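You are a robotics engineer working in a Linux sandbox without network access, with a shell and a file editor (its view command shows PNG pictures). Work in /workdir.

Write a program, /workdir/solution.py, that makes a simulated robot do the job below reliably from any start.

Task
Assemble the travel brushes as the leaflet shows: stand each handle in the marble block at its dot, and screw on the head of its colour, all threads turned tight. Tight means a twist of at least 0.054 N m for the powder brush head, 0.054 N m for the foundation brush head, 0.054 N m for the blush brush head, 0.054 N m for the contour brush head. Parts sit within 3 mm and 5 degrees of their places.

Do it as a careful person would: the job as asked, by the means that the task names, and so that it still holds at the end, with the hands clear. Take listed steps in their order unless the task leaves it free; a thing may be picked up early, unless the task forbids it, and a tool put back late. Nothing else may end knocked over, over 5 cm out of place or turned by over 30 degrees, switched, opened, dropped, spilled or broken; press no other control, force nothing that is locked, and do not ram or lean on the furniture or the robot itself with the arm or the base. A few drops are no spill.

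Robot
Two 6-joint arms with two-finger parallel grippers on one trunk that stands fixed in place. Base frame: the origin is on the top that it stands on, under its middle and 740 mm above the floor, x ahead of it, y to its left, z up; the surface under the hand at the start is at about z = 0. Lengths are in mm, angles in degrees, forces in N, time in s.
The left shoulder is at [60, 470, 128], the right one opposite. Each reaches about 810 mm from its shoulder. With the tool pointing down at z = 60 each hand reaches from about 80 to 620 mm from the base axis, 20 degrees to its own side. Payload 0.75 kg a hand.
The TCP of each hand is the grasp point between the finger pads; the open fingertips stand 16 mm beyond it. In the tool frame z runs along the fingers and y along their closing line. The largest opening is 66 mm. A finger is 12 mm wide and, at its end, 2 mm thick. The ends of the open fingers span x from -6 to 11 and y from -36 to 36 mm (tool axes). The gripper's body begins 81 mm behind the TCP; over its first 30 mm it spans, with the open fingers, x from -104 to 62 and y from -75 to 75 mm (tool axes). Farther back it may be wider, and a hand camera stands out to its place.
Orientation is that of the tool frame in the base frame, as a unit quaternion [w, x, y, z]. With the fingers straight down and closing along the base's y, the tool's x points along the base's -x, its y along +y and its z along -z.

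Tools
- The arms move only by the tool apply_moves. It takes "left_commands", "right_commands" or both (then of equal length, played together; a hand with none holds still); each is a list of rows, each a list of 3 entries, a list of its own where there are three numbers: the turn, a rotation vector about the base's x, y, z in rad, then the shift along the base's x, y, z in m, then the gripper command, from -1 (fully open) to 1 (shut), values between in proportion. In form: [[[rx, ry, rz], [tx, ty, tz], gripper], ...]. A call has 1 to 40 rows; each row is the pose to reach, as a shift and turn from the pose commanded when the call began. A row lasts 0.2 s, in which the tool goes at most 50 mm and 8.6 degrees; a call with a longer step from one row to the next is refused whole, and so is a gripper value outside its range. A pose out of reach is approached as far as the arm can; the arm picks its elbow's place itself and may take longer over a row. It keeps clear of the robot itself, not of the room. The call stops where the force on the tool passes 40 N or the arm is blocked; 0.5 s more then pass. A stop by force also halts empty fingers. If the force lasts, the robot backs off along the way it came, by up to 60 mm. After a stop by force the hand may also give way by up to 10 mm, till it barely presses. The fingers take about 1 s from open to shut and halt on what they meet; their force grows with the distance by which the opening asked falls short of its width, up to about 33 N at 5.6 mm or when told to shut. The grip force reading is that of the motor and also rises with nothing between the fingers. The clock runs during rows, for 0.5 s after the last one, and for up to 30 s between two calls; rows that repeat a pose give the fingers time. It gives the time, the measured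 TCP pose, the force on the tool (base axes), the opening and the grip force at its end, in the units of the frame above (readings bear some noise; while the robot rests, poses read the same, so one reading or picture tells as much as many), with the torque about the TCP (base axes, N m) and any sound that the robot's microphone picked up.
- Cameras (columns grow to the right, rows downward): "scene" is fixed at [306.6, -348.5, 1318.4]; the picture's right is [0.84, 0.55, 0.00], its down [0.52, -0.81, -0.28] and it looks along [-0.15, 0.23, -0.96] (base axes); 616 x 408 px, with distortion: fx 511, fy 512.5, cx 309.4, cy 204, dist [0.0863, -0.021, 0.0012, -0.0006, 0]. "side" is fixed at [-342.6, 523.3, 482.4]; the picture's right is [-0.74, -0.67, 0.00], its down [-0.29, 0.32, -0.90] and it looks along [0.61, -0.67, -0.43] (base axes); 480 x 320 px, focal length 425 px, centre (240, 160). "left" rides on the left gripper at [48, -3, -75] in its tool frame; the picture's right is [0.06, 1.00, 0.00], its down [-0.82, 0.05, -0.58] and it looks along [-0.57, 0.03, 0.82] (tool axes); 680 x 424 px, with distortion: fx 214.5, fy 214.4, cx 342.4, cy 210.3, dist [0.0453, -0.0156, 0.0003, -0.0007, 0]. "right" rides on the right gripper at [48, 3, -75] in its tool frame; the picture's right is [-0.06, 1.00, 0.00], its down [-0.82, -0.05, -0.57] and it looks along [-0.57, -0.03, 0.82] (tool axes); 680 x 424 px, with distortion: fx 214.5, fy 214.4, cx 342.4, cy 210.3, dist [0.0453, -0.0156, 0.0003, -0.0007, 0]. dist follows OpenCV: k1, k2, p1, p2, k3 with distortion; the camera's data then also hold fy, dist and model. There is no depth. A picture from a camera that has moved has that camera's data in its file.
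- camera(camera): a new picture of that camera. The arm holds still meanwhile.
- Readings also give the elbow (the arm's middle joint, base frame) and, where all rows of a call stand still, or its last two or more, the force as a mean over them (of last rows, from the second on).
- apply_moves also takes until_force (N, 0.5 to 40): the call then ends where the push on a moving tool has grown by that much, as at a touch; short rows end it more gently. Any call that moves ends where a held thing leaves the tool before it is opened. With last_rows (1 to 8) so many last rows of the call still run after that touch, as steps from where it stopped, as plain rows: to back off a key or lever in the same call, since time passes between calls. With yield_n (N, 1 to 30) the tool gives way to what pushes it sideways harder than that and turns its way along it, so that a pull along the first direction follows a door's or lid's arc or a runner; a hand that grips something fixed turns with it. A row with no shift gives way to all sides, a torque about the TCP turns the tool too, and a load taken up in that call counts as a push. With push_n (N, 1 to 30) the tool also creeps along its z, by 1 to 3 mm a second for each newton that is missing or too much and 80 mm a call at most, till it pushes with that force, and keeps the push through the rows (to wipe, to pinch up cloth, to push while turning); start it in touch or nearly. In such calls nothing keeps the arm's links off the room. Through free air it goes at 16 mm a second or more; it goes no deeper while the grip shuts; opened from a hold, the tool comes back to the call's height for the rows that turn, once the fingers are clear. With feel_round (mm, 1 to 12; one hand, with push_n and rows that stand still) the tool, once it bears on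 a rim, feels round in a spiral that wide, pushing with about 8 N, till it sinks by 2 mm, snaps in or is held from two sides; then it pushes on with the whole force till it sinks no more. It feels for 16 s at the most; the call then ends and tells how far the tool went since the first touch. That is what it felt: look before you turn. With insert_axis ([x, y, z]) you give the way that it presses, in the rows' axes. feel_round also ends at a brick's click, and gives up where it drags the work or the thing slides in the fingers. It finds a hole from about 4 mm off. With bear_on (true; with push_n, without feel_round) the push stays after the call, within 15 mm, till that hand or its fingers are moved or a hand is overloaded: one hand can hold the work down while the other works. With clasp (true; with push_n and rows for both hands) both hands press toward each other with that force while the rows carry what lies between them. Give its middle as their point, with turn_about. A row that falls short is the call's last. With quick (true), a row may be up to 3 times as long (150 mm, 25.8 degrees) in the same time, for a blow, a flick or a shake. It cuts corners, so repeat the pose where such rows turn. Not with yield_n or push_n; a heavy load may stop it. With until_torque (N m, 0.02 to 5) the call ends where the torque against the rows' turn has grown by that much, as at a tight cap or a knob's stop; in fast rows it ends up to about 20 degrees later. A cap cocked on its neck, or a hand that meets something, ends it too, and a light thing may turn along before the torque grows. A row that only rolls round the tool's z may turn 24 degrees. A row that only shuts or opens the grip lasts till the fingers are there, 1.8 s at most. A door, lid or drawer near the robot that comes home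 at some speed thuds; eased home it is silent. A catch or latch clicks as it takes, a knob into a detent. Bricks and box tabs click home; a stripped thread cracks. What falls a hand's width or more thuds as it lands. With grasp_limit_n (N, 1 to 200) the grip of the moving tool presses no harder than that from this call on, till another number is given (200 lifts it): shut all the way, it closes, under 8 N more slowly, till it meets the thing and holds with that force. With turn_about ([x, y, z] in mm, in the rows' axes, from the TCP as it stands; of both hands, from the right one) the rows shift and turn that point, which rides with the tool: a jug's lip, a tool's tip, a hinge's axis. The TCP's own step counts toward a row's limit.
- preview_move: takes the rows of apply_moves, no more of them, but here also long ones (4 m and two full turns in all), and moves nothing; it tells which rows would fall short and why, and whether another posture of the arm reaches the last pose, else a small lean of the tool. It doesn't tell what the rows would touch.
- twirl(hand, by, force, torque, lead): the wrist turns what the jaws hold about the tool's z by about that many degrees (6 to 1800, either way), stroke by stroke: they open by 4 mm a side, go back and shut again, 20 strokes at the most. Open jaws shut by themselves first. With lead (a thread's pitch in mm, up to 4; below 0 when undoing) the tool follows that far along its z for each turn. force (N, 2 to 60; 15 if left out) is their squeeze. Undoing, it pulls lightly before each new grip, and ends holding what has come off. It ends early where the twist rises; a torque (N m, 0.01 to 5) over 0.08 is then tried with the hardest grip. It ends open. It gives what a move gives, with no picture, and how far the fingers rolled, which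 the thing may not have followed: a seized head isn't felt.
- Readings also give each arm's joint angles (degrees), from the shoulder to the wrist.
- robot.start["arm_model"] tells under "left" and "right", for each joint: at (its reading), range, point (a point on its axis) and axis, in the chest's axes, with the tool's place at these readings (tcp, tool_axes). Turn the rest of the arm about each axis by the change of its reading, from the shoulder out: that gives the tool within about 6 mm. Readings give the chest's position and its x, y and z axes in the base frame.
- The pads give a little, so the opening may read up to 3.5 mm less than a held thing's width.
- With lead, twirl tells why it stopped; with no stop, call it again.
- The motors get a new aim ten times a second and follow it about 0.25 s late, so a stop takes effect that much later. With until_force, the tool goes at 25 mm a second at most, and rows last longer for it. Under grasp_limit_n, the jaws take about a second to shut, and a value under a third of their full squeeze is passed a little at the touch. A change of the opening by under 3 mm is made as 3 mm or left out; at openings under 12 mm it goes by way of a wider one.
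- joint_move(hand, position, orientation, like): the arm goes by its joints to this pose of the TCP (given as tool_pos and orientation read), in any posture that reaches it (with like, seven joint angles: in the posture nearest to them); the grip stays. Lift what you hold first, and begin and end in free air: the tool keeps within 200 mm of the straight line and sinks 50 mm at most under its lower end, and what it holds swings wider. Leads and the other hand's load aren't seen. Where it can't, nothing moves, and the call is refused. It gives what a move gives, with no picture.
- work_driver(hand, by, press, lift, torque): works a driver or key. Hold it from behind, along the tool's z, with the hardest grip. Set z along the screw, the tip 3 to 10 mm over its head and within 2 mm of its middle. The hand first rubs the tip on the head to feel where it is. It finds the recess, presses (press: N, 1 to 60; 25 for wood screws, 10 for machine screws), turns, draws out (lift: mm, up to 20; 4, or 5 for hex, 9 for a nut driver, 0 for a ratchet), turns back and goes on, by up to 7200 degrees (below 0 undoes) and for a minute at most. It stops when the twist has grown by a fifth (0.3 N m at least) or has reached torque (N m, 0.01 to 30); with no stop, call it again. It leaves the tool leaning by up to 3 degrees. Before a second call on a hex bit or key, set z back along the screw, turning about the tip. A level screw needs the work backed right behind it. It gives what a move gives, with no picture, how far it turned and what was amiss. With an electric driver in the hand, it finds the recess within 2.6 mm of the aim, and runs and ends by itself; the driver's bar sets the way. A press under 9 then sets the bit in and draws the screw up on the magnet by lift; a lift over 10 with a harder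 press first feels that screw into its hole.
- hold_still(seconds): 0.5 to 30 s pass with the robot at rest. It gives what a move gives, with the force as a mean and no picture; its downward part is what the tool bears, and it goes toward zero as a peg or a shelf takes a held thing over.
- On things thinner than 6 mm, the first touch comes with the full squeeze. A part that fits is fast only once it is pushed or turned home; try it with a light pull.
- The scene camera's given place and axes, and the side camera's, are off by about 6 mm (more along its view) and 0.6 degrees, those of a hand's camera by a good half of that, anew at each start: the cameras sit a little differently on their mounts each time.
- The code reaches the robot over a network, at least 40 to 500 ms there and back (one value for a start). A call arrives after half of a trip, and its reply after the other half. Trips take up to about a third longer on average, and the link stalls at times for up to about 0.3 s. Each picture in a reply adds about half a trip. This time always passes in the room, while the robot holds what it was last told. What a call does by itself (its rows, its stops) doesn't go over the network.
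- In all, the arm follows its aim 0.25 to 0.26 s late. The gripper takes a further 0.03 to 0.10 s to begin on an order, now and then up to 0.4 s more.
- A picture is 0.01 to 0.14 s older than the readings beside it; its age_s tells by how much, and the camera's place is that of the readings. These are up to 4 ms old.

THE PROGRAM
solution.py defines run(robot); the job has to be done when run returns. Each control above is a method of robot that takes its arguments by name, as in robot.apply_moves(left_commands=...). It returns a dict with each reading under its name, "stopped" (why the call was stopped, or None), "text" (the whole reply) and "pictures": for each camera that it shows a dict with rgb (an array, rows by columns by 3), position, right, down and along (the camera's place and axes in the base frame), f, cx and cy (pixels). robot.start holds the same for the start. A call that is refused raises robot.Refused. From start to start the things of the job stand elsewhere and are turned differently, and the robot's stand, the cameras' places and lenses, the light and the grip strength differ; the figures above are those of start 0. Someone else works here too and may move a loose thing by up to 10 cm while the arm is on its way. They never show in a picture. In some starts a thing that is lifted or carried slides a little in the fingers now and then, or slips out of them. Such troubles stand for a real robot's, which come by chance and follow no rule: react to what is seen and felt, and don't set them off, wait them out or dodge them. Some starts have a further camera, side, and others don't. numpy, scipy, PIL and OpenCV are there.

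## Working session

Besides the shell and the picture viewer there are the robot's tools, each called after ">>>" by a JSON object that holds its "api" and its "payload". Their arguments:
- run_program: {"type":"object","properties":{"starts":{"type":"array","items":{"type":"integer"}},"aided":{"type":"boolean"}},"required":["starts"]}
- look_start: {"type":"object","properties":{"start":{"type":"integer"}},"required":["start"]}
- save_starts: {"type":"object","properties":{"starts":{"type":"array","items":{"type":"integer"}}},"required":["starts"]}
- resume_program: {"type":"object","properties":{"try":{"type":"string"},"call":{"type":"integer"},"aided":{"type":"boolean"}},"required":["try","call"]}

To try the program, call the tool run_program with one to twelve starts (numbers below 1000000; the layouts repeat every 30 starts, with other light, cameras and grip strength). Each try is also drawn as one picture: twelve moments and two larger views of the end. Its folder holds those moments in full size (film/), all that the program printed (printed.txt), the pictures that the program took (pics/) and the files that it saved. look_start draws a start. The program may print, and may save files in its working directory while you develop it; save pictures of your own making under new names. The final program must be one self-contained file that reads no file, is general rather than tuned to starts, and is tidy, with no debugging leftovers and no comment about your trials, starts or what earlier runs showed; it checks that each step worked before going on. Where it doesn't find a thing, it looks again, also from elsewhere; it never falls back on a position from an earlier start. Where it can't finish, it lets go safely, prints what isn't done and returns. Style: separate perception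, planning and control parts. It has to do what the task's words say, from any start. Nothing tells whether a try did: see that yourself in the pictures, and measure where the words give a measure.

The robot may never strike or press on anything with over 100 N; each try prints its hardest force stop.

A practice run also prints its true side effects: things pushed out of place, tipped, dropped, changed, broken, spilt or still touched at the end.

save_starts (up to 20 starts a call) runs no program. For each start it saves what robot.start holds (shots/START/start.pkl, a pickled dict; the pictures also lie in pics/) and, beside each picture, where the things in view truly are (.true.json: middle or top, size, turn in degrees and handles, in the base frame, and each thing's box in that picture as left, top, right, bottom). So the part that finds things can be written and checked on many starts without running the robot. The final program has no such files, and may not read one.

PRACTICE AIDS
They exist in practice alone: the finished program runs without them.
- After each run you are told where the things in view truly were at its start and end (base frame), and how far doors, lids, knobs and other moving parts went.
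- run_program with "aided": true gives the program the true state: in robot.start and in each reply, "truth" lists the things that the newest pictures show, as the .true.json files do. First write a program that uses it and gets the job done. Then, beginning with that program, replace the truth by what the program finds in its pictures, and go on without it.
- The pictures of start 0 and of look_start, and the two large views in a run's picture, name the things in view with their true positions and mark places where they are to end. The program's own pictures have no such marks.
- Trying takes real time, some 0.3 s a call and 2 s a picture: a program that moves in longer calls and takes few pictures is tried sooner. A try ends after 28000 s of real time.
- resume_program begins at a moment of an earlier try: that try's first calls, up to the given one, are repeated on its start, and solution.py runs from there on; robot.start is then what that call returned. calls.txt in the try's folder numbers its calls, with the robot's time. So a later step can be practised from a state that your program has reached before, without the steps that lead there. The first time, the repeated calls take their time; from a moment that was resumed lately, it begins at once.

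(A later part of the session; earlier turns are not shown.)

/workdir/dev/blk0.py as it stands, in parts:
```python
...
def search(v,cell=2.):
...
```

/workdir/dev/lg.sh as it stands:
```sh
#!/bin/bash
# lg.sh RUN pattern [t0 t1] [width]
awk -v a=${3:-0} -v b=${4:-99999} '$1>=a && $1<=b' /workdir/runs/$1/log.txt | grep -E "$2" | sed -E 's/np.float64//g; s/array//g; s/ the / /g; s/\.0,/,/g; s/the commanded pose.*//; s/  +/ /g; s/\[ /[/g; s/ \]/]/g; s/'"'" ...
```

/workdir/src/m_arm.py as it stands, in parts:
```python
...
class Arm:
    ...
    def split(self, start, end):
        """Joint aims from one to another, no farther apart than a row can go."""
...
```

View /workdir/view/m.png

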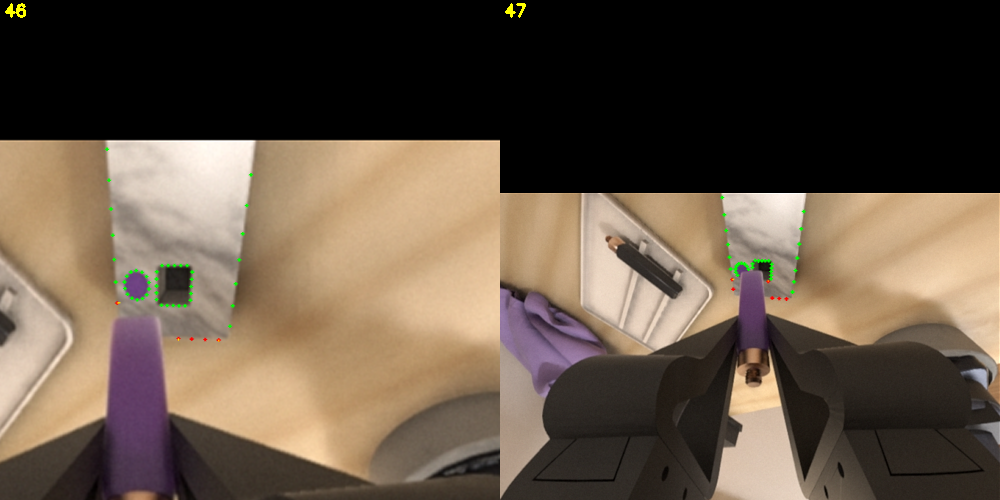

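>>> {"api": "run_program", "payload": {"starts": [30,39,31,41], "aided": true}}

```text
start 30: the program ran to its end; ended at 1015 s after 558 calls; force stops 0; side effects: none; picture: runs/028_start30/film.png
truly, at the start (base frame, mm): marble block middle [242.0, 30.0, 18.0], turned 1.0 degrees; pink brush handle middle [210.0, 181.0, 19.0], turned -75.0 degrees; teal brush handle middle [186.0, 268.0, 19.0], turned -75.0 degrees; black brush handle middle [221.0, 137.0, 19.0], turned -75.0 degrees; purple brush handle middle [198.0, 224.0, 19.0], turned -75.0 degrees; powder brush head middle [289.0, -361.0, 33.0], turned -91.0 degrees; foundation brush head middle [222.0, -279.0, 30.0], turned -91.0 degrees; blush brush head middle [292.0, -281.0, 29.0], turned -91.0 degrees; contour brush head middle [219.0, -359.0, 26.0], turned -91.0 degrees; leaflet middle [506.0, -124.0, 133.0], turned -84.0 degrees; handle tray middle [205.0, 203.0, 6.0], turned -75.0 degrees; brush head tray middle [255.0, -320.0, 6.0], turned -91.0 degrees; lilac pyjama shorts middle [289.0, 474.0, 33.0], its own corners (two of the hem, then the upper outer ends) [[279.0, 428.0, 1.0], [408.0, 437.0, 1.0], [407.0, 541.0, 5.0], [259.0, 567.0, 2.0]], the middle of its top edge [365.0, 494.0, 1.0], 18% lying open
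truly, at the end (base frame, mm): marble block middle [242.0, 30.0, 18.0], turned 1.0 degrees; pink brush handle middle [149.0, 29.0, 51.0], turned 178.0 degrees; teal brush handle middle [211.0, 30.0, 51.0], turned 178.0 degrees; black brush handle middle [273.0, 30.0, 51.0], turned -179.0 degrees; purple brush handle middle [335.0, 31.0, 51.0], turned -179.0 degrees; powder brush head middle [149.0, 29.0, 115.0], turned -31.0 degrees; foundation brush head middle [211.0, 30.0, 112.0], turned -71.0 degrees; blush brush head middle [273.0, 30.0, 111.0], turned 149.0 degrees; contour brush head middle [335.0, 31.0, 108.0], turned -172.0 degrees; lilac pyjama shorts middle [289.0, 474.0, 33.0], its own corners (two of the hem, then the upper outer ends) [[279.0, 428.0, 1.0], [408.0, 437.0, 1.0], [407.0, 541.0, 5.0], [259.0, 567.0, 2.0]], the middle of its top edge [365.0, 494.0, 1.0], 18% lying open; brush head tray middle [253.0, -322.0, 6.0], turned -91.0 degrees; handle tray middle [205.0, 203.0, 6.0], turned -75.0 degrees; leaflet middle [506.0, -124.0, 133.0], turned -84.0 degrees
All four brushes are assembled.

start 39: the program ran to its end; ended at 888 s after 484 calls; force stops 0; side effects: none; picture: runs/028_start39/film.png
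truly, at the start (base frame, mm): marble block middle [217.0, -24.0, 18.0], turned 20.0 degrees; pink brush handle middle [217.0, 183.0, 19.0], turned -86.0 degrees; teal brush handle middle [211.0, 273.0, 19.0], turned -86.0 degrees; black brush handle middle [220.0, 138.0, 19.0], turned -86.0 degrees; purple brush handle middle [214.0, 228.0, 19.0], turned -86.0 degrees; powder brush head middle [294.0, -343.0, 33.0], turned -83.0 degrees; foundation brush head middle [215.0, -272.0, 30.0], turned -83.0 degrees; blush brush head middle [285.0, -263.0, 29.0], turned -83.0 degrees; contour brush head middle [225.0, -351.0, 26.0], turned -83.0 degrees; leaflet middle [503.0, -71.0, 133.0], turned -90.0 degrees; brush head tray middle [255.0, -307.0, 6.0], turned -83.0 degrees; handle tray middle [217.0, 205.0, 6.0], turned -86.0 degrees; lilac pyjama shorts middle [289.0, 474.0, 34.0], its own corners (two of the hem, then the upper outer ends) [[279.0, 428.0, 1.0], [408.0, 437.0, 1.0], [407.0, 541.0, 5.0], [259.0, 567.0, 2.0]], the middle of its top edge [365.0, 494.0, 1.0], 18% lying open
truly, at the end (base frame, mm): marble block middle [217.0, -24.0, 18.0], turned 20.0 degrees; pink brush handle middle [130.0, -55.0, 51.0], turned -162.0 degrees; teal brush handle middle [188.0, -34.0, 51.0], turned -163.0 degrees; black brush handle middle [247.0, -13.0, 51.0], turned -162.0 degrees; purple brush handle middle [305.0, 8.0, 51.0], turned -163.0 degrees; powder brush head middle [130.0, -55.0, 115.0], turned -5.0 degrees; foundation brush head middle [188.0, -34.0, 112.0], turned -38.0 degrees; blush brush head middle [247.0, -13.0, 111.0], turned -5.0 degrees; contour brush head middle [305.0, 8.0, 108.0], turned -5.0 degrees; lilac pyjama shorts middle [289.0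, 474.0, 34.0], its own corners (two of the hem, then the upper outer ends) [[279.0, 428.0, 1.0], [408.0, 437.0, 1.0], [407.0, 541.0, 5.0], [259.0, 567.0, 2.0]], the middle of its top edge [365.0, 494.0, 1.0], 18% lying open; brush head tray middle [254.0, -309.0, 6.0], turned -83.0 degrees; handle tray middle [217.0, 205.0, 6.0], turned -86.0 degrees; leaflet middle [503.0, -71.0, 133.0], turned -90.0 degrees
All four brushes are assembled.

start 31: the program ran to its end; ended at 1177 s after 563 calls; force stops 0; side effects: none; picture: runs/028_start31/film.png
truly, at the start (base frame, mm): marble block middle [252.0, -60.0, 18.0], turned 108.0 degrees; pink brush handle middle [275.0, 193.0, 19.0], turned -80.0 degrees; teal brush handle middle [260.0, 282.0, 19.0], turned -80.0 degrees; black brush handle middle [283.0, 149.0, 19.0], turned -80.0 degrees; purple brush handle middle [267.0, 238.0, 19.0], turned -80.0 degrees; powder brush head middle [354.0, -323.0, 33.0], turned -87.0 degrees; foundation brush head middle [281.0, -246.0, 30.0], turned -87.0 degrees; blush brush head middle [351.0, -243.0, 29.0], turned -87.0 degrees; contour brush head middle [285.0, -326.0, 26.0], turned -87.0 degrees; leaflet middle [526.0, -160.0, 133.0], turned -87.0 degrees; brush head tray middle [318.0, -285.0, 6.0], turned -87.0 degrees; handle tray middle [273.0, 216.0, 6.0], turned -80.0 degrees; lilac pyjama shorts middle [339.0, 474.0, 34.0], its own corners (two of the hem, then the upper outer ends) [[329.0, 428.0, 1.0], [458.0, 437.0, 1.0], [457.0, 541.0, 5.0], [309.0, 567.0, 2.0]], the middle of its top edge [415.0, 494.0, 1.0], 18% lying open
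truly, at the end (base frame, mm): marble block middle [252.0, -59.0, 18.0], turned 107.0 degrees; pink brush handle middle [280.0, -148.0, 51.0], turned -74.0 degrees; teal brush handle middle [261.0, -88.0, 51.0], turned -74.0 degrees; black brush handle middle [242.0, -29.0, 51.0], turned -74.0 degrees; purple brush handle middle [224.0, 30.0, 51.0], turned 107.0 degrees; powder brush head middle [280.0, -148.0, 115.0], turned 79.0 degrees; foundation brush head middle [261.0, -88.0, 112.0], turned 48.0 degrees; blush brush head middle [242.0, -29.0, 111.0], turned 80.0 degrees; contour brush head middle [224.0, 30.0, 108.0], turned 80.0 degrees; lilac pyjama shorts middle [339.0, 474.0, 34.0], its own corners (two of the hem, then the upper outer ends) [[329.0, 428.0, 1.0], [458.0, 437.0, 1.0], [457.0, 541.0, 5.0], [309.0, 567.0, 2.0]], the middle of its top edge [415.0, 494.0, 1.0], 18% lying open; brush head tray middle [314.0, -284.0, 6.0], turned -87.0 degrees; handle tray middle [273.0, 216.0, 6.0], turned -80.0 degrees; leaflet middle [526.0, -160.0, 133.0], turned -87.0 degrees
All four brushes are assembled.

start 41: the program ran to its end; ended at 1320 s after 577 calls; force stops 0; side effects: none; picture: runs/028_start41/film.png
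truly, at the start (base frame, mm): marble block middle [230.0, -13.0, 18.0], turned -168.0 degrees; pink brush handle middle [195.0, 189.0, 19.0], turned -94.0 degrees; teal brush handle middle [201.0, 279.0, 19.0], turned -94.0 degrees; black brush handle middle [191.0, 144.0, 19.0], turned -94.0 degrees; purple brush handle middle [198.0, 234.0, 19.0], turned -94.0 degrees; powder brush head middle [287.0, -359.0, 33.0], turned -97.0 degrees; foundation brush head middle [228.0, -271.0, 30.0], turned -97.0 degrees; blush brush head middle [297.0, -279.0, 29.0], turned -97.0 degrees; contour brush head middle [218.0, -350.0, 26.0], turned -97.0 degrees; leaflet middle [522.0, -29.0, 133.0], turned -79.0 degrees; brush head tray middle [257.0, -315.0, 6.0], turned -97.0 degrees; handle tray middle [198.0, 211.0, 6.0], turned -94.0 degrees
truly, at the end (base frame, mm): marble block middle [230.0, -13.0, 18.0], turned -168.0 degrees; pink brush handle middle [321.0, 7.0, 51.0], turned -170.0 degrees; teal brush handle middle [260.0, -6.0, 51.0], turned -170.0 degrees; black brush handle middle [200.0, -20.0, 51.0], turned 9.0 degrees; purple brush handle middle [139.0, -33.0, 51.0], turned 10.0 degrees; powder brush head middle [321.0, 7.0, 115.0], turned 153.0 degrees; foundation brush head middle [260.0, -6.0, 112.0], turned 123.0 degrees; blush brush head middle [200.0, -20.0, 111.0], turned 154.0 degrees; contour brush head middle [139.0, -33.0, 108.0], turned 155.0 degrees; lilac pyjama shorts middle [289.0, 474.0, 34.0], its own corners (two of the hem, then the upper outer ends) [[279.0, 428.0, 1.0], [408.0, 437.0, 1.0], [407.0, 542.0, 5.0], [259.0, 567.0, 2.0]], the middle of its top edge [365.0, 494.0, 1.0], 18% lying open; brush head tray middle [255.0,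 -316.0, 6.0], turned -97.0 degrees; handle tray middle [198.0, 211.0, 6.0], turned -94.0 degrees; leaflet middle [522.0, -29.0, 133.0], turned -79.0 degrees
Trouble: the pink handle does not go into its socket.
All four brushes are assembled.
```

```bash
cd /workdir && cat > dev/studs.py <<'E'
import sys,re
for run in sys.argv[1:]:
    out=[]
    for l in open(f'/workdir/runs/{run}/log.txt'):
        a=[[float(y) for y in x.replace(',',' ').split()] for x in re.findall(r'\[(.*?)\]',l)] if re.match(r'\d+ +(tip|enter stud) ',l) else None
        if re.match(r'\d+ +tip ',l): out.append('|d%s t%.1f'%(re.search(r'\] (\d+) ',l)[1],a[0][2])); first=True
        elif 'enter stud' in l:
            out.append(('x %.1f %.1f y %.1f z %.1f %.1f s '%(a[1][0],a[2][0],a[2][1],a[1][2],a[2][2]) if first else '')+l.split()[-1]); first=False
        elif 'ENTERED' in l and l.split()[3]!=l.split()[5]: out.append('WRONG'+l.split()[-1])
        elif 'CHECKPOINT head' in l: print(run[9:],l.split()[2][5:9],*out); out=[]
E
python3 dev/studs.py 028_start{30,31,39,41}; bash dev/lg.sh 028_start41 'placing|enter socket|hold |TROUBLE' 150 420 190 | head -32
```

```text
30 teal |d6 t-3.3 x 0.5 1.4 y -3.8 z -3.9 -3.2 s 0.84 |d6 t-3.0 x 0.2 0.1 y -3.8 z -4.6 -4.3 s 4.18
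30 pink |d9 t-3.5 x 1.5 2.1 y -0.4 z -3.9 -4.3 s 4.28
30 purp |d9 t-3.3 x 0.5 -1.9 y -3.7 z -4.3 -4.2 s 2.74
30 blac |d12 t-4.1 x 0.6 -0.7 y -3.2 z -5.2 -5.9 s 3.58
31 teal |d6 t-2.3 x 0.7 -1.2 y -5.3 z -3.1 -2.1 s 1.06 |d6 t-3.3 x 0.1 -1.3 y -3.9 z -3.5 -4.9 s 3.52
31 pink |d6 t-3.0 x 0.1 -1.0 y -1.9 z -3.6 -4.4 s 3.93
31 purp |d6 t-3.5 x 0.1 -2.0 y -4.4 z -3.2 -2.3 s -0.26 |d6 t-1.9 x 0.4 -1.5 y -4.6 z -3.1 -2.2 s 1.56 1.55 1.52 |d6 t-3.3 x -0.4 -1.9 y -4.7 z -3.2 -1.9 s 0.38 |d6 t-3.1 x 1.0 -0.8 y -4.1 z -3.9 -3.8 s 2.49 3.29
31 blac |d6 t-2.2 x 0.4 -1.6 y -2.4 z -3.0 -3.5 s 4.09
39 teal |d9 t-4.9 x 0.9 2.2 y -4.6 z -5.7 -6.5 s 3.1
39 pink |d9 t-4.6 x 2.0 2.1 y -4.7 z -5.1 -5.7 s 3.22
39 purp |d6 t-3.0 x 0.6 0.6 y -5.8 z -1.8 -3.8 s 5.24
39 blac |d6 t-3.1 x -0.3 1.6 y -4.1 z -4.0 -3.8 s 3.26
41 teal |d9 t-3.4 x -2.5 -2.7 y -2.5 z -3.8 -3.2 s 0.47 WRONG91.0 |d6 t-3.2 x 0.2 0.6 y -4.3 z -2.4 -3.8 s 3.55
41 pink |d6 t-2.1 x -0.2 -0.8 y -4.6 z -2.6 -4.4 s 3.0
41 purp |d9 t-3.1 x -1.6 -0.5 y -1.8 z -3.6 -3.7 s 3.95
41 blac |d6 t-2.6 x -1.0 -1.7 y -3.7 z -2.9 -3.0 s 2.79
151 hold [20.76 0.29 56.11] [-19.65 -0.18 -53.83] 0.65
154 hold [20.83 0.46 55.98] [-19.63 -0.28 -53.83] 0.69
167 enter socket [-2.03 2.77 2.1] [1.56 -1.47 2.8] [-1.12 -1.94 -1.3] [3.1, 6.6, 9.3]
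171 hold SLID [17.46 0.53 55.63] [-17.57 -0.43 -54.54] 0.63
183 enter socket [-2.07 1.8 1.8] [-0.16 -1.12 2.25] [0.04 -3.71 -7.18] [4.6, 13.6, 0.4]
215 hold before centring [-21.2 -0.25 8.81] [1. -0. 0.03]
217 hold SLID [-21.88 0.2 8.52] [57.3 -0.3 0.18] 0.92
231 hold [-21.89 0.19 8.37] [57.3 -0.27 0.09] 0.97
245 hold before centring [20.03 0.06 57.65] [-0.34 -0. -0.94]
249 hold [19.58 0.23 57.2] [-18.95 -0. -54.08] 0.77
256 placing right pink handle -90.0
261 hold [19.54 0.31 56.89] [-18.74 -0.07 -54.15] 0.76
264 hold [19.56 0.34 56.67] [-18.64 -0.11 -54.18] 0.78
278 enter socket [-1.71 2.97 2.03] [2.5 -2.52 3.11] [-0.64 -2.86 -0.28] [-1, -0.9, 6.6]
281 hold [19.61 0.32 56.5] [-18.6 -0.09 -54.2] 0.84
293 enter socket [-2.86 3.17 2.86] [2.31 -1.91 4.57] [-0.36 -2.79 -0.27] [5.1, 9.1, 13.9]
297 hold [19.71 0.33 56.34] [-18.61 -0.09 -54.19] 0.82
309 enter socket [-1.83 2.58 2.68] [2.18 -2.16 3.47] [-0.07 -3.56 0.39] [-2.1, 1.7, 8.1]
313 hold [19.85 0.4 56.21] [-18.67 -0.17 -54.17] 0.81
327 enter socket [-2.09 2.56 2.6] [2.54 -2.52 3.83] [0.02 -3.46 0.03] [-2.9, -2.1, 7.2]
331 hold [19.94 0.55 56.09] [-18.73 -0.31 -54.15] 0.79
347 enter socket [-1.73 2.36 2.12] [2.88 -2.74 3.78] [1.41 -4.37 0.06] [1.5, 3.8, 10.3]
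348 TROUBLE pink handle does not go into its socket [fit, stand_handle]
366 placing right pink handle -90.0
374 hold [19.92 0.62 56.18] [-18.71 -0.37 -54.16] 0.69
377 hold [20. 0.66 56.22] [-18.72 -0.41 -54.16] 0.73
388 enter socket [-2.19 2.81 2.11] [1.18 -1.61 3.55] [0.03 -1.64 -3.11] [1.7, 4.6, 7.3]
```

```bash
cd /workdir; wc -l src/*.py; ls dev runs | head -150
```

```text
   105 src/a_geometry.py
    37 src/a_zdev.py
   141 src/c_parts.py
   220 src/d_views.py
   197 src/f_parts.py
   129 src/f_zblock.py
    44 src/g_table.py
   100 src/h_calibration.py
    99 src/h_tracking.py
    65 src/i_kinematics.py
   202 src/j_planning.py
    86 src/k_grips.py
   110 src/l_places.py
   232 src/m_arm.py
   190 src/n_look.py
   102 src/o_take.py
   224 src/p_place.py
   154 src/q_job.py
  2437 total
dev:
an1.py
an5.py
arm1.py
blk0.py
blk1.py
blk2.py
build.py
cal0.pkl
cal21.pkl
cal8.pkl
calb0_1.pkl
calb0_2.2.pkl
calb21_1.pkl
calb21_2.2.pkl
calb8_1.pkl
calb8_2.2.pkl
ed.py
exp1.py
exp10.py
exp11.py
exp12.py
exp13.py
exp2.py
exp3.py
exp4.py
exp5.py
exp6.py
exp7.py
exp8.py
exp9.py
fake.py
fing.py
fing2.py
fric.py
geo.py
hshape.py
kin.py
lg.sh
lib0.py
mont.py
mt.pkl
reach.py
reach2.py
shape.py
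studs.py
t_bh.py
t_blk.py
t_blk2.py
t_blk3.py
t_block.py
t_col.py
t_dots.py
t_fake.py
t_search.py
t_search2.py
tools.py
vm.py
walls.py
x.py
x_common.py

runs:
003_start0
004_start0
005_start0
005_start21
005_start8
006_start7
007_start7
008_start0
009_start1
009_start11
009_start13
009_start17
009_start19
009_start20
009_start24
009_start28
009_start3
009_start6
010_start20
010_start7
010_start9
011_start20
011_start7
011_start9
012_start20
012_start9
013_start20
014_start20
015_start20
016_start20
016_start7
016_start9
017_start20
017_start7
017_start9
018_start20
018_start9
019_start20
020_start20
021_start20
022_start20
023_start20
023_start21
023_start3
024_start20
024_start28
024_start3
024_start7
025_start13
025_start17
025_start20
025_start28
025_start3
025_start7
026_start30
026_start31
026_start32
026_start34
026_start35
026_start36
026_start38
026_start39
026_start40
026_start41
026_start42
026_start44
027_start30
027_start31
027_start39
027_start41
028_start30
028_start31
028_start39
028_start41
```

```bash
cd /workdir; cat src/p_place.py
```

```text
# ======================================================================================
# Control: standing a handle, and screwing on a head
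# ======================================================================================

TURNING_SQUEEZE = 17        # N; the pads then slip at about 0.12 N m
TIGHT_TWIST = 0.065         # N m


def begin_placing(arm):
    """Bring the held part over its place, after a look from higher up. Gives the plan for putting it there."""
    arm.other.park()
    plan = plan_placing(arm, arm.held, arm.hold)[0]
    if plan is None:
        raise Trouble(f"the {arm.hand} arm cannot bring {arm.held} to its place")
    note("placing", arm.hand, arm.held, np.degrees(wrap(plan.yaw - heading(arm.table.block[:3, 0]))))  #DEV
    for lookout in arm.planner.detours(arm.planner.posture(plan.tool(arm.hold, *plan.EXTREMES[0])))[1:2]:
        arm.travel(lookout)
        see_block(arm, arm.look(), 7.0)
    arm.travel(arm.planner.posture(plan.tool(arm.hold, *plan.EXTREMES[0])))
    view = arm.look()
    see_held(arm, view)
    see_block(arm, view, 7.0)
    return plan


def foot_offset(arm, plan):
    return plan.offset(apply(arm.tool, arm.hold[:3, 3]))


def enter_socket(arm, plan):
    """Dip the butt's low corner into the socket, slide it into the socket's corner, and right it as it goes in."""
    hold, tilt = arm.hold, plan.TILT
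    arm.move(plan.tool(hold, 7, -2, tilt), step=6)
    arm.settle(plan.tool(hold, 7, -2, tilt), hold[:3, 3], across=1.0, along=3.0, tries=3)
    arm.move(plan.tool(hold, -0.5, -2, tilt), step=3)
    log = [foot_offset(arm, plan)]  #DEV
    touch = foot_offset(arm, plan)[2]
    arm.move(plan.tool(hold, touch - 0.5, 2, tilt), step=1.5)
    log += [foot_offset(arm, plan)]  #DEV
    stops = ((touch - 4, 1.5, tilt), (-6, 0.7, tilt / 2), (-9, 0, 0))
    arm.pass_through([plan.tool(hold, *stop) for stop in stops], step=1.5)
    note("enter socket", *log, foot_offset(arm, plan), arm.reply[arm.hand + "_contact_force"])  #DEV
    return foot_offset(arm, plan)[2] < -2.5


def let_down(arm, plan):
    """Lower a handle as far as it goes freely, and let go. Drawn back, it would bind and lift the block."""
    for depth in (15, 22, SOCKET_DEPTH):
        arm.move(plan.tool(arm.hold, -depth), step=3)
        note("lowered", foot_offset(arm, plan), arm.reply[arm.hand + "_contact_force"])  #DEV
        if foot_offset(arm, plan)[2] > 5 - depth:
            break
    let_go(arm, WORKING_OPENING, 55)
    plan.handle.pose = arm.table.place_of(plan.handle)
    tell(arm.robot.camera(camera=arm.hand), plan.handle)  #DEV


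def stand_handle(arm, handle):
    plan = begin_placing(arm)
    for _ in range(5):
        arm.move(plan.tool(arm.hold, 14, -2, plan.TILT), step=8)
        view = arm.look()
        see_held(arm, view)
        see_block(arm, view, 1.5)
        if enter_socket(arm, plan):
            handle.in_place = True
            return let_down(arm, plan)
        arm.move(plan.tool(arm.hold, 8), step=4)
    raise Trouble(f"{handle} does not go into its socket")


def press_home(arm, handle):
    """Take a handle that has stuck in its socket again, and lower it the rest of the way."""
    arm.other.park()
    plan = plan_placing(arm, handle)[0]
    arm.plan_opening(2 * handle.radius + 27)
    arm.travel(arm.planner.posture(backed(top_grip(handle, handle.pose, plan.yaw, handle.top_grip), 65)))
    view = arm.look()
    see_block(arm, view, 7.0)
    sighting = sight_in_place(view, handle, arm.table.parts)
    if sighting is not None and rise_of(sighting, handle) > HEIGHT_TOLERANCE:
        handle.pose, handle.doubt = sighting.pose, sighting.covariance
        close_in(arm, handle, plan.yaw, handle.top_grip, [])
        let_down(arm, plan)


def bear_down(arm, plan, depth, aside=0.0):
    """Aim the upright head this deep, circling a little to shake off friction. Gives the tool's height."""
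    near, goal = plan.tool(arm.hold, 1.5 - depth, aside), plan.tool(arm.hold, -depth, aside)
    arm.pass_through([near, *(shifted(near, step) for step in ring(1.8, 5)), near, goal], step=2.5)
    return arm.tool[2, 3]


def feel_tip(arm, plan):
    """Press the head's foot, set off centre, on the stud's tip. Gives the depth to aim at, and the tool's height."""
    arm.pass_through([plan.tool(arm.hold, 4, plan.OFF_CENTRE), plan.tool(arm.hold, -3, plan.OFF_CENTRE)], step=3)
    log = [foot_offset(arm, plan)[2]]  #DEV
    for depth in (6, 9, 12):
        before = arm.tool[2, 3]
        arm.move(plan.tool(arm.hold, -depth, plan.OFF_CENTRE), step=3)
        log += [foot_offset(arm, plan)[2]]  #DEV
        if before - arm.tool[2, 3] < 1.3:
            break
    level = bear_down(arm, plan, depth, plan.OFF_CENTRE)
    note("tip", foot_offset(arm, plan), depth, np.array(log), arm.reply[arm.hand + "_contact_force"])  #DEV
    return depth, level


def enter_stud(arm, plan, depth, tip_level):
    """Touch the stud with the tilted foot, draw the foot across until its bore has caught the stud, and right it."""
    hold, tilt = arm.hold, plan.TILT
    tip = tip_level - plan.tool(hold, 0)[2, 3]
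    arm.move(plan.tool(hold, tip + 7, 2.5, tilt), step=6)
    arm.settle(plan.tool(hold, tip + 7, 2.5, tilt), hold[:3, 3], across=0.8, along=3.0, tries=3)
    log = [foot_offset(arm, plan)]  #DEV
    arm.move(plan.tool(hold, 0.5 - depth, 2.5, tilt), step=2.5)
    drift = foot_offset(arm, plan)[0]
    log += [foot_offset(arm, plan)]  #DEV
    arm.move(plan.tool(hold, -0.5 - depth, -7, tilt), step=1.2)
    log += [foot_offset(arm, plan)]  #DEV
    arm.pass_through([plan.tool(hold, -1 - depth, -1, tilt / 2), plan.tool(hold, -1.7 - depth)], step=1.2)
    plan.lead -= 0.5 * drift
    for _ in range(3):
        share = (tip_level - bear_down(arm, plan, depth + STUD_LEAD_IN)) / STUD_LEAD_IN
        note("enter stud", tip, *log, foot_offset(arm, plan), arm.reply[arm.hand + "_contact_force"], "SUNK", share * STUD_LEAD_IN)  #DEV
        if not 0.4 < share < 0.85:
            break
    return share > 0.68


def set_head(arm, head):
    plan = begin_placing(arm)
    for _ in range(6):
        depth, tip_level = feel_tip(arm, plan)
        arm.pass_through([plan.tool(arm.hold, 8, 4.0), backed(plan.tool(arm.hold, 14), 0, -12)], step=6)
        view = arm.look()
        see_held(arm, view)
        see_block(arm, view, 1.5)
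        plan.handle.doubt = spread([0.6, 0.6, 0.3], [0.4, 0.4, 2.0])
        see_part(arm, plan.handle, 0.1, view)
        if enter_stud(arm, plan, depth, tip_level):
            head.in_place, head.turned = True, 0.0
            arm.set_opening(WORKING_OPENING)
            arm.held, head.pose = None, arm.table.place_of(head)
            return
    raise Trouble(f"{head} does not go onto its stud")


def reach_head(arm, head):
    """Bring the open fingers around a head that is on its stud."""
    arm.other.park()
    plan = plan_placing(arm, head)[0]
    arm.plan_opening(WORKING_OPENING + 4)
    arm.travel(arm.planner.posture(backed(turning_grip(arm.table, head, plan.yaw), head.length - 3)))
    see_block(arm, arm.look(), 7.0)
    arm.settle(backed(turning_grip(arm.table, head, plan.yaw), head.length - 3), across=1.5, along=4.0)
    arm.move(turning_grip(arm.table, head, plan.yaw), step=8)


def centre_on(arm, head):
    goal = turning_grip(arm.table, head, heading(-arm.tool[:3, 0]))
    arm.settle(goal, across=1.0, along=2.8, tries=3)
    arm.settle(goal, across=2.0, along=3.5)
    if np.linalg.norm(arm.miss(goal)[:3]) > 4.5:
        raise Trouble(f"the {arm.hand} hand does not come to {head}")


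def grip_to_turn(arm, head):
    arm.set_opening(0.0, grasp_limit_n=TURNING_SQUEEZE)
    if not arm.grips(head):
        raise Trouble(f"the fingers missed {head}")


def stroke(arm, head, start, end):
    """Turn the head with the last joint. Tells whether it went freely all the way."""
    arm.roll_to(start)
    centre_on(arm, head)
    grip_to_turn(arm, head)
    with suppress(Stopped):
        arm.roll_to(end, rad(15), until_torque=0.06)
    head.turned += abs(arm.joints[5] - start)
    note("stroke", np.degrees([start, arm.joints[5], head.turned]), arm.twist, apply(inverse(head.pose), arm.tool[:3, 3]), arm.opening)  #DEV
    arm.set_opening(WORKING_OPENING)
    return abs(arm.joints[5] - end) < rad(4)


def resisting_twist(arm, head, way):
    """How much more torque a short turn takes with the head gripped than with the fingers open."""
    arm.roll_to(arm.aim[5] + way * rad(8), rad(5))
    free = arm.twist
    grip_to_turn(arm, head)
    arm.roll_to(arm.aim[5] + way * rad(12), rad(5))
    gain = arm.twist - free
    arm.set_opening(WORKING_OPENING)
    return gain


def is_tight(arm, head, start, way):
    """The torque reading is noisy, so it is taken again until the mean is clearly on one side."""
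    gains = []
    while len(gains) < 8:
        if len(gains) % 3 == 0:
            arm.roll_to(start)
            centre_on(arm, head)
        gains.append(resisting_twist(arm, head, way))
        if len(gains) >= 3 and abs(np.mean(gains) - TIGHT_TWIST) > 0.06 / np.sqrt(len(gains)):
            break
    note("resisting", np.array(gains), np.mean(gains))  #DEV
    return np.mean(gains) > TIGHT_TWIST


def screw_tight(arm, head):
    """Turn the head stroke by stroke, until the pads slip on it. Near the thread's end the strokes are short."""
    arm.move(turning_grip(arm.table, head, heading(-arm.tool[:3, 0])))
    first, last = plan_stroke(arm, head)
    way = np.sign(last - first)
    for _ in range(24):
        length = min(abs(last - first), max(THREAD_TURN + rad(20) - head.turned, rad(60)))
        went_freely = stroke(arm, head, first, first + way * length)
        if (head.turned > THREAD_TURN or not went_freely) and is_tight(arm, head, first, way):
            arm.move(backed(arm.tool, head.length - 3), step=15)
            tell(arm.robot.camera(camera=arm.hand), head, arm.table.handles[head.colour])  #DEV
            return
    raise Trouble(f"{head} does not become tight")
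```

```bash
cd /workdir; cat src/q_job.py
```

```text
# ======================================================================================
# Control: the job
# ======================================================================================

ATTEMPTS = 5


class Job:
    def __init__(self, robot):
        self.robot = robot
        self.table = Table()
        left, right = self.arms = Arm(robot, "left", self.table), Arm(robot, "right", self.table)
        left.other, right.other = right, left
        self.scout = Scout(robot, self.arms, self.table)

    def succeeds(self, step, *arguments):
        """Run a step, and tell whether it worked."""
        try:
            step(*arguments)
        except (Trouble, self.robot.Refused, ValueError, cv2.error) as trouble:
            print(f"Trouble: {trouble}.")
            import traceback; note("TROUBLE", trouble, [f.name for f in traceback.extract_tb(trouble.__traceback__)])  #DEV
            return False
        return True

    def holder(self, part):
        return next((arm for arm in self.arms if arm.held is part), None)

    def pick_up(self, part, placers):
        """A standing part is best taken by a placer, a lying one by the arm that then hands it to a placer."""
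        if part.pose is None:
            self.scout.find(part)
        near = sorted(self.arms, key=lambda arm: np.linalg.norm(part.middle - arm.kinematics.shoulder))
        for arm in sorted(near, key=lambda arm: (arm if part.standing else arm.other) not in placers):
            angle = plan_top_grip(arm, part, part.pose) if part.standing else plan_side_grip(arm, part)
            if angle is not None:
                note("pick up", arm.hand, part, np.degrees(angle))  #DEV
                return (take_standing if part.standing else take_lying)(arm, part, angle)
        raise Trouble(f"no arm can take {part} where it is")

    def free_hands(self, keep=None):
        for arm in self.arms:
            if arm.held not in (None, keep):
                put_down(arm, self.scout.overview())

    def fetch(self, part, placers):
        """Get the part into the hand of a placer, gripped from above."""
        if self.holder(part) is None:
            self.pick_up(part, placers)
        if not is_from_above(self.holder(part).hold):
            hand_over(self.holder(part), self.holder(part).other)
        arm = self.holder(part)
        if arm not in placers:
            put_down(arm, self.scout.overview(), arm.other)
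            self.pick_up(part, placers)
        return self.holder(part)

    def fit(self, part):
        self.free_hands(part)
        if part.in_place:
            self.check_place(part, self.scout.rises([part]))
        placers = choose_placers(self.arms, part)
        arm = placers[-1] if part.in_place else self.fetch(part, placers)
        if isinstance(part, Handle):
            (press_home if part.in_place else stand_handle)(arm, part)
        else:
            (reach_head if part.in_place else set_head)(arm, part)
            screw_tight(arm, part)
        self.confirm(part, self.scout.rises([part], arm))

    def check_place(self, part, rises):
        """A part that was not seen in its place is looked for elsewhere."""
        if part not in rises:
            part.forget()
            part.in_place = False
            if not self.succeeds(self.scout.find, part):
                print(f"Not confirmed: {part} in its place.")
                part.in_place, part.pose = True, self.table.place_of(part)

    def confirm(self, part, rises):
        """A part is done unless it is found elsewhere, or seen to stand too high."""
        part.done = False
        self.check_place(part, rises)
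        if not part.in_place:
            raise Trouble(f"{part} is not in its place")
        if rises.get(part, 0.0) > HEIGHT_TOLERANCE:
            raise Trouble(f"{part} stands too high")
        part.done = True

    def withdraw(self, arm):
        """Take a hand away from whatever it was at."""
        if arm.parked:
            return
        if arm.held is not None and not arm.held.in_place:
            arm.set_opening(0.0)
            if arm.grips(arm.held):
                return arm.move(shifted(arm.tool, Z * np.clip(160 - arm.tool[2, 3], 0, 45)), step=12)
            arm.held.forget()
        arm.held = None
        if arm.opening < WORKING_OPENING:
            arm.set_opening(WORKING_OPENING)
        if arm.tool[2, 3] < 160 or np.linalg.norm(arm.tool[:3, 3] - arm.other.tool[:3, 3]) < 120:
            arm.move(backed(arm.tool, 50), step=12)

    def recover(self, keep_hold):
        """Clear the hands, and have everything that is loose looked for anew."""
        for arm in sorted(self.arms, key=lambda arm: arm.held is not None):
            self.succeeds(self.withdraw, arm)
            self.succeeds(arm.park)
        if not keep_hold:
            self.succeeds(self.free_hands)
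        for part in self.table.parts:
            if not part.in_place and self.holder(part) is None:
                part.forget()
        self.succeeds(self.scout.find_block)

    def persist(self, part):
        for attempt in range(1, ATTEMPTS + 1):
            if part.done or self.succeeds(self.fit, part):
                return
            self.recover(keep_hold=attempt % 2 == 1 and attempt < ATTEMPTS)

    def inspect(self):
        """Look the finished brushes over, and fit anew a head that is no longer in its place."""
        heads = [head for head in self.table.heads.values() if head.done]
        rises = self.scout.rises(heads)
        for head in heads:
            if not self.succeeds(self.confirm, head, rises):
                self.persist(head)

    def assemble(self):
        handles, heads = self.table.handles, self.table.heads
        for handle in handles.values():
            self.persist(handle)
            checkpoint(self, "handle_" + handle.colour)  #DEV
        for colour, head in heads.items():
            if handles[colour].done:
                self.persist(head)
            checkpoint(self, "head_" + head.colour)  #DEV
        self.succeeds(self.inspect)

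    def run(self):
        if any(self.succeeds(self.scout.get_bearings) for _ in range(2)):
            checkpoint(self, "bearings")  #DEV
            self.assemble()
        for arm in self.arms:
            self.succeeds(arm.park)
        undone = [str(part) for part in self.table.parts if not part.done]
        print("Not done: " + ", ".join(undone) + "." if undone else "All four brushes are assembled.")


def run(robot):
    robot = Counting(robot)  #DEV
    Job(robot).run()
```

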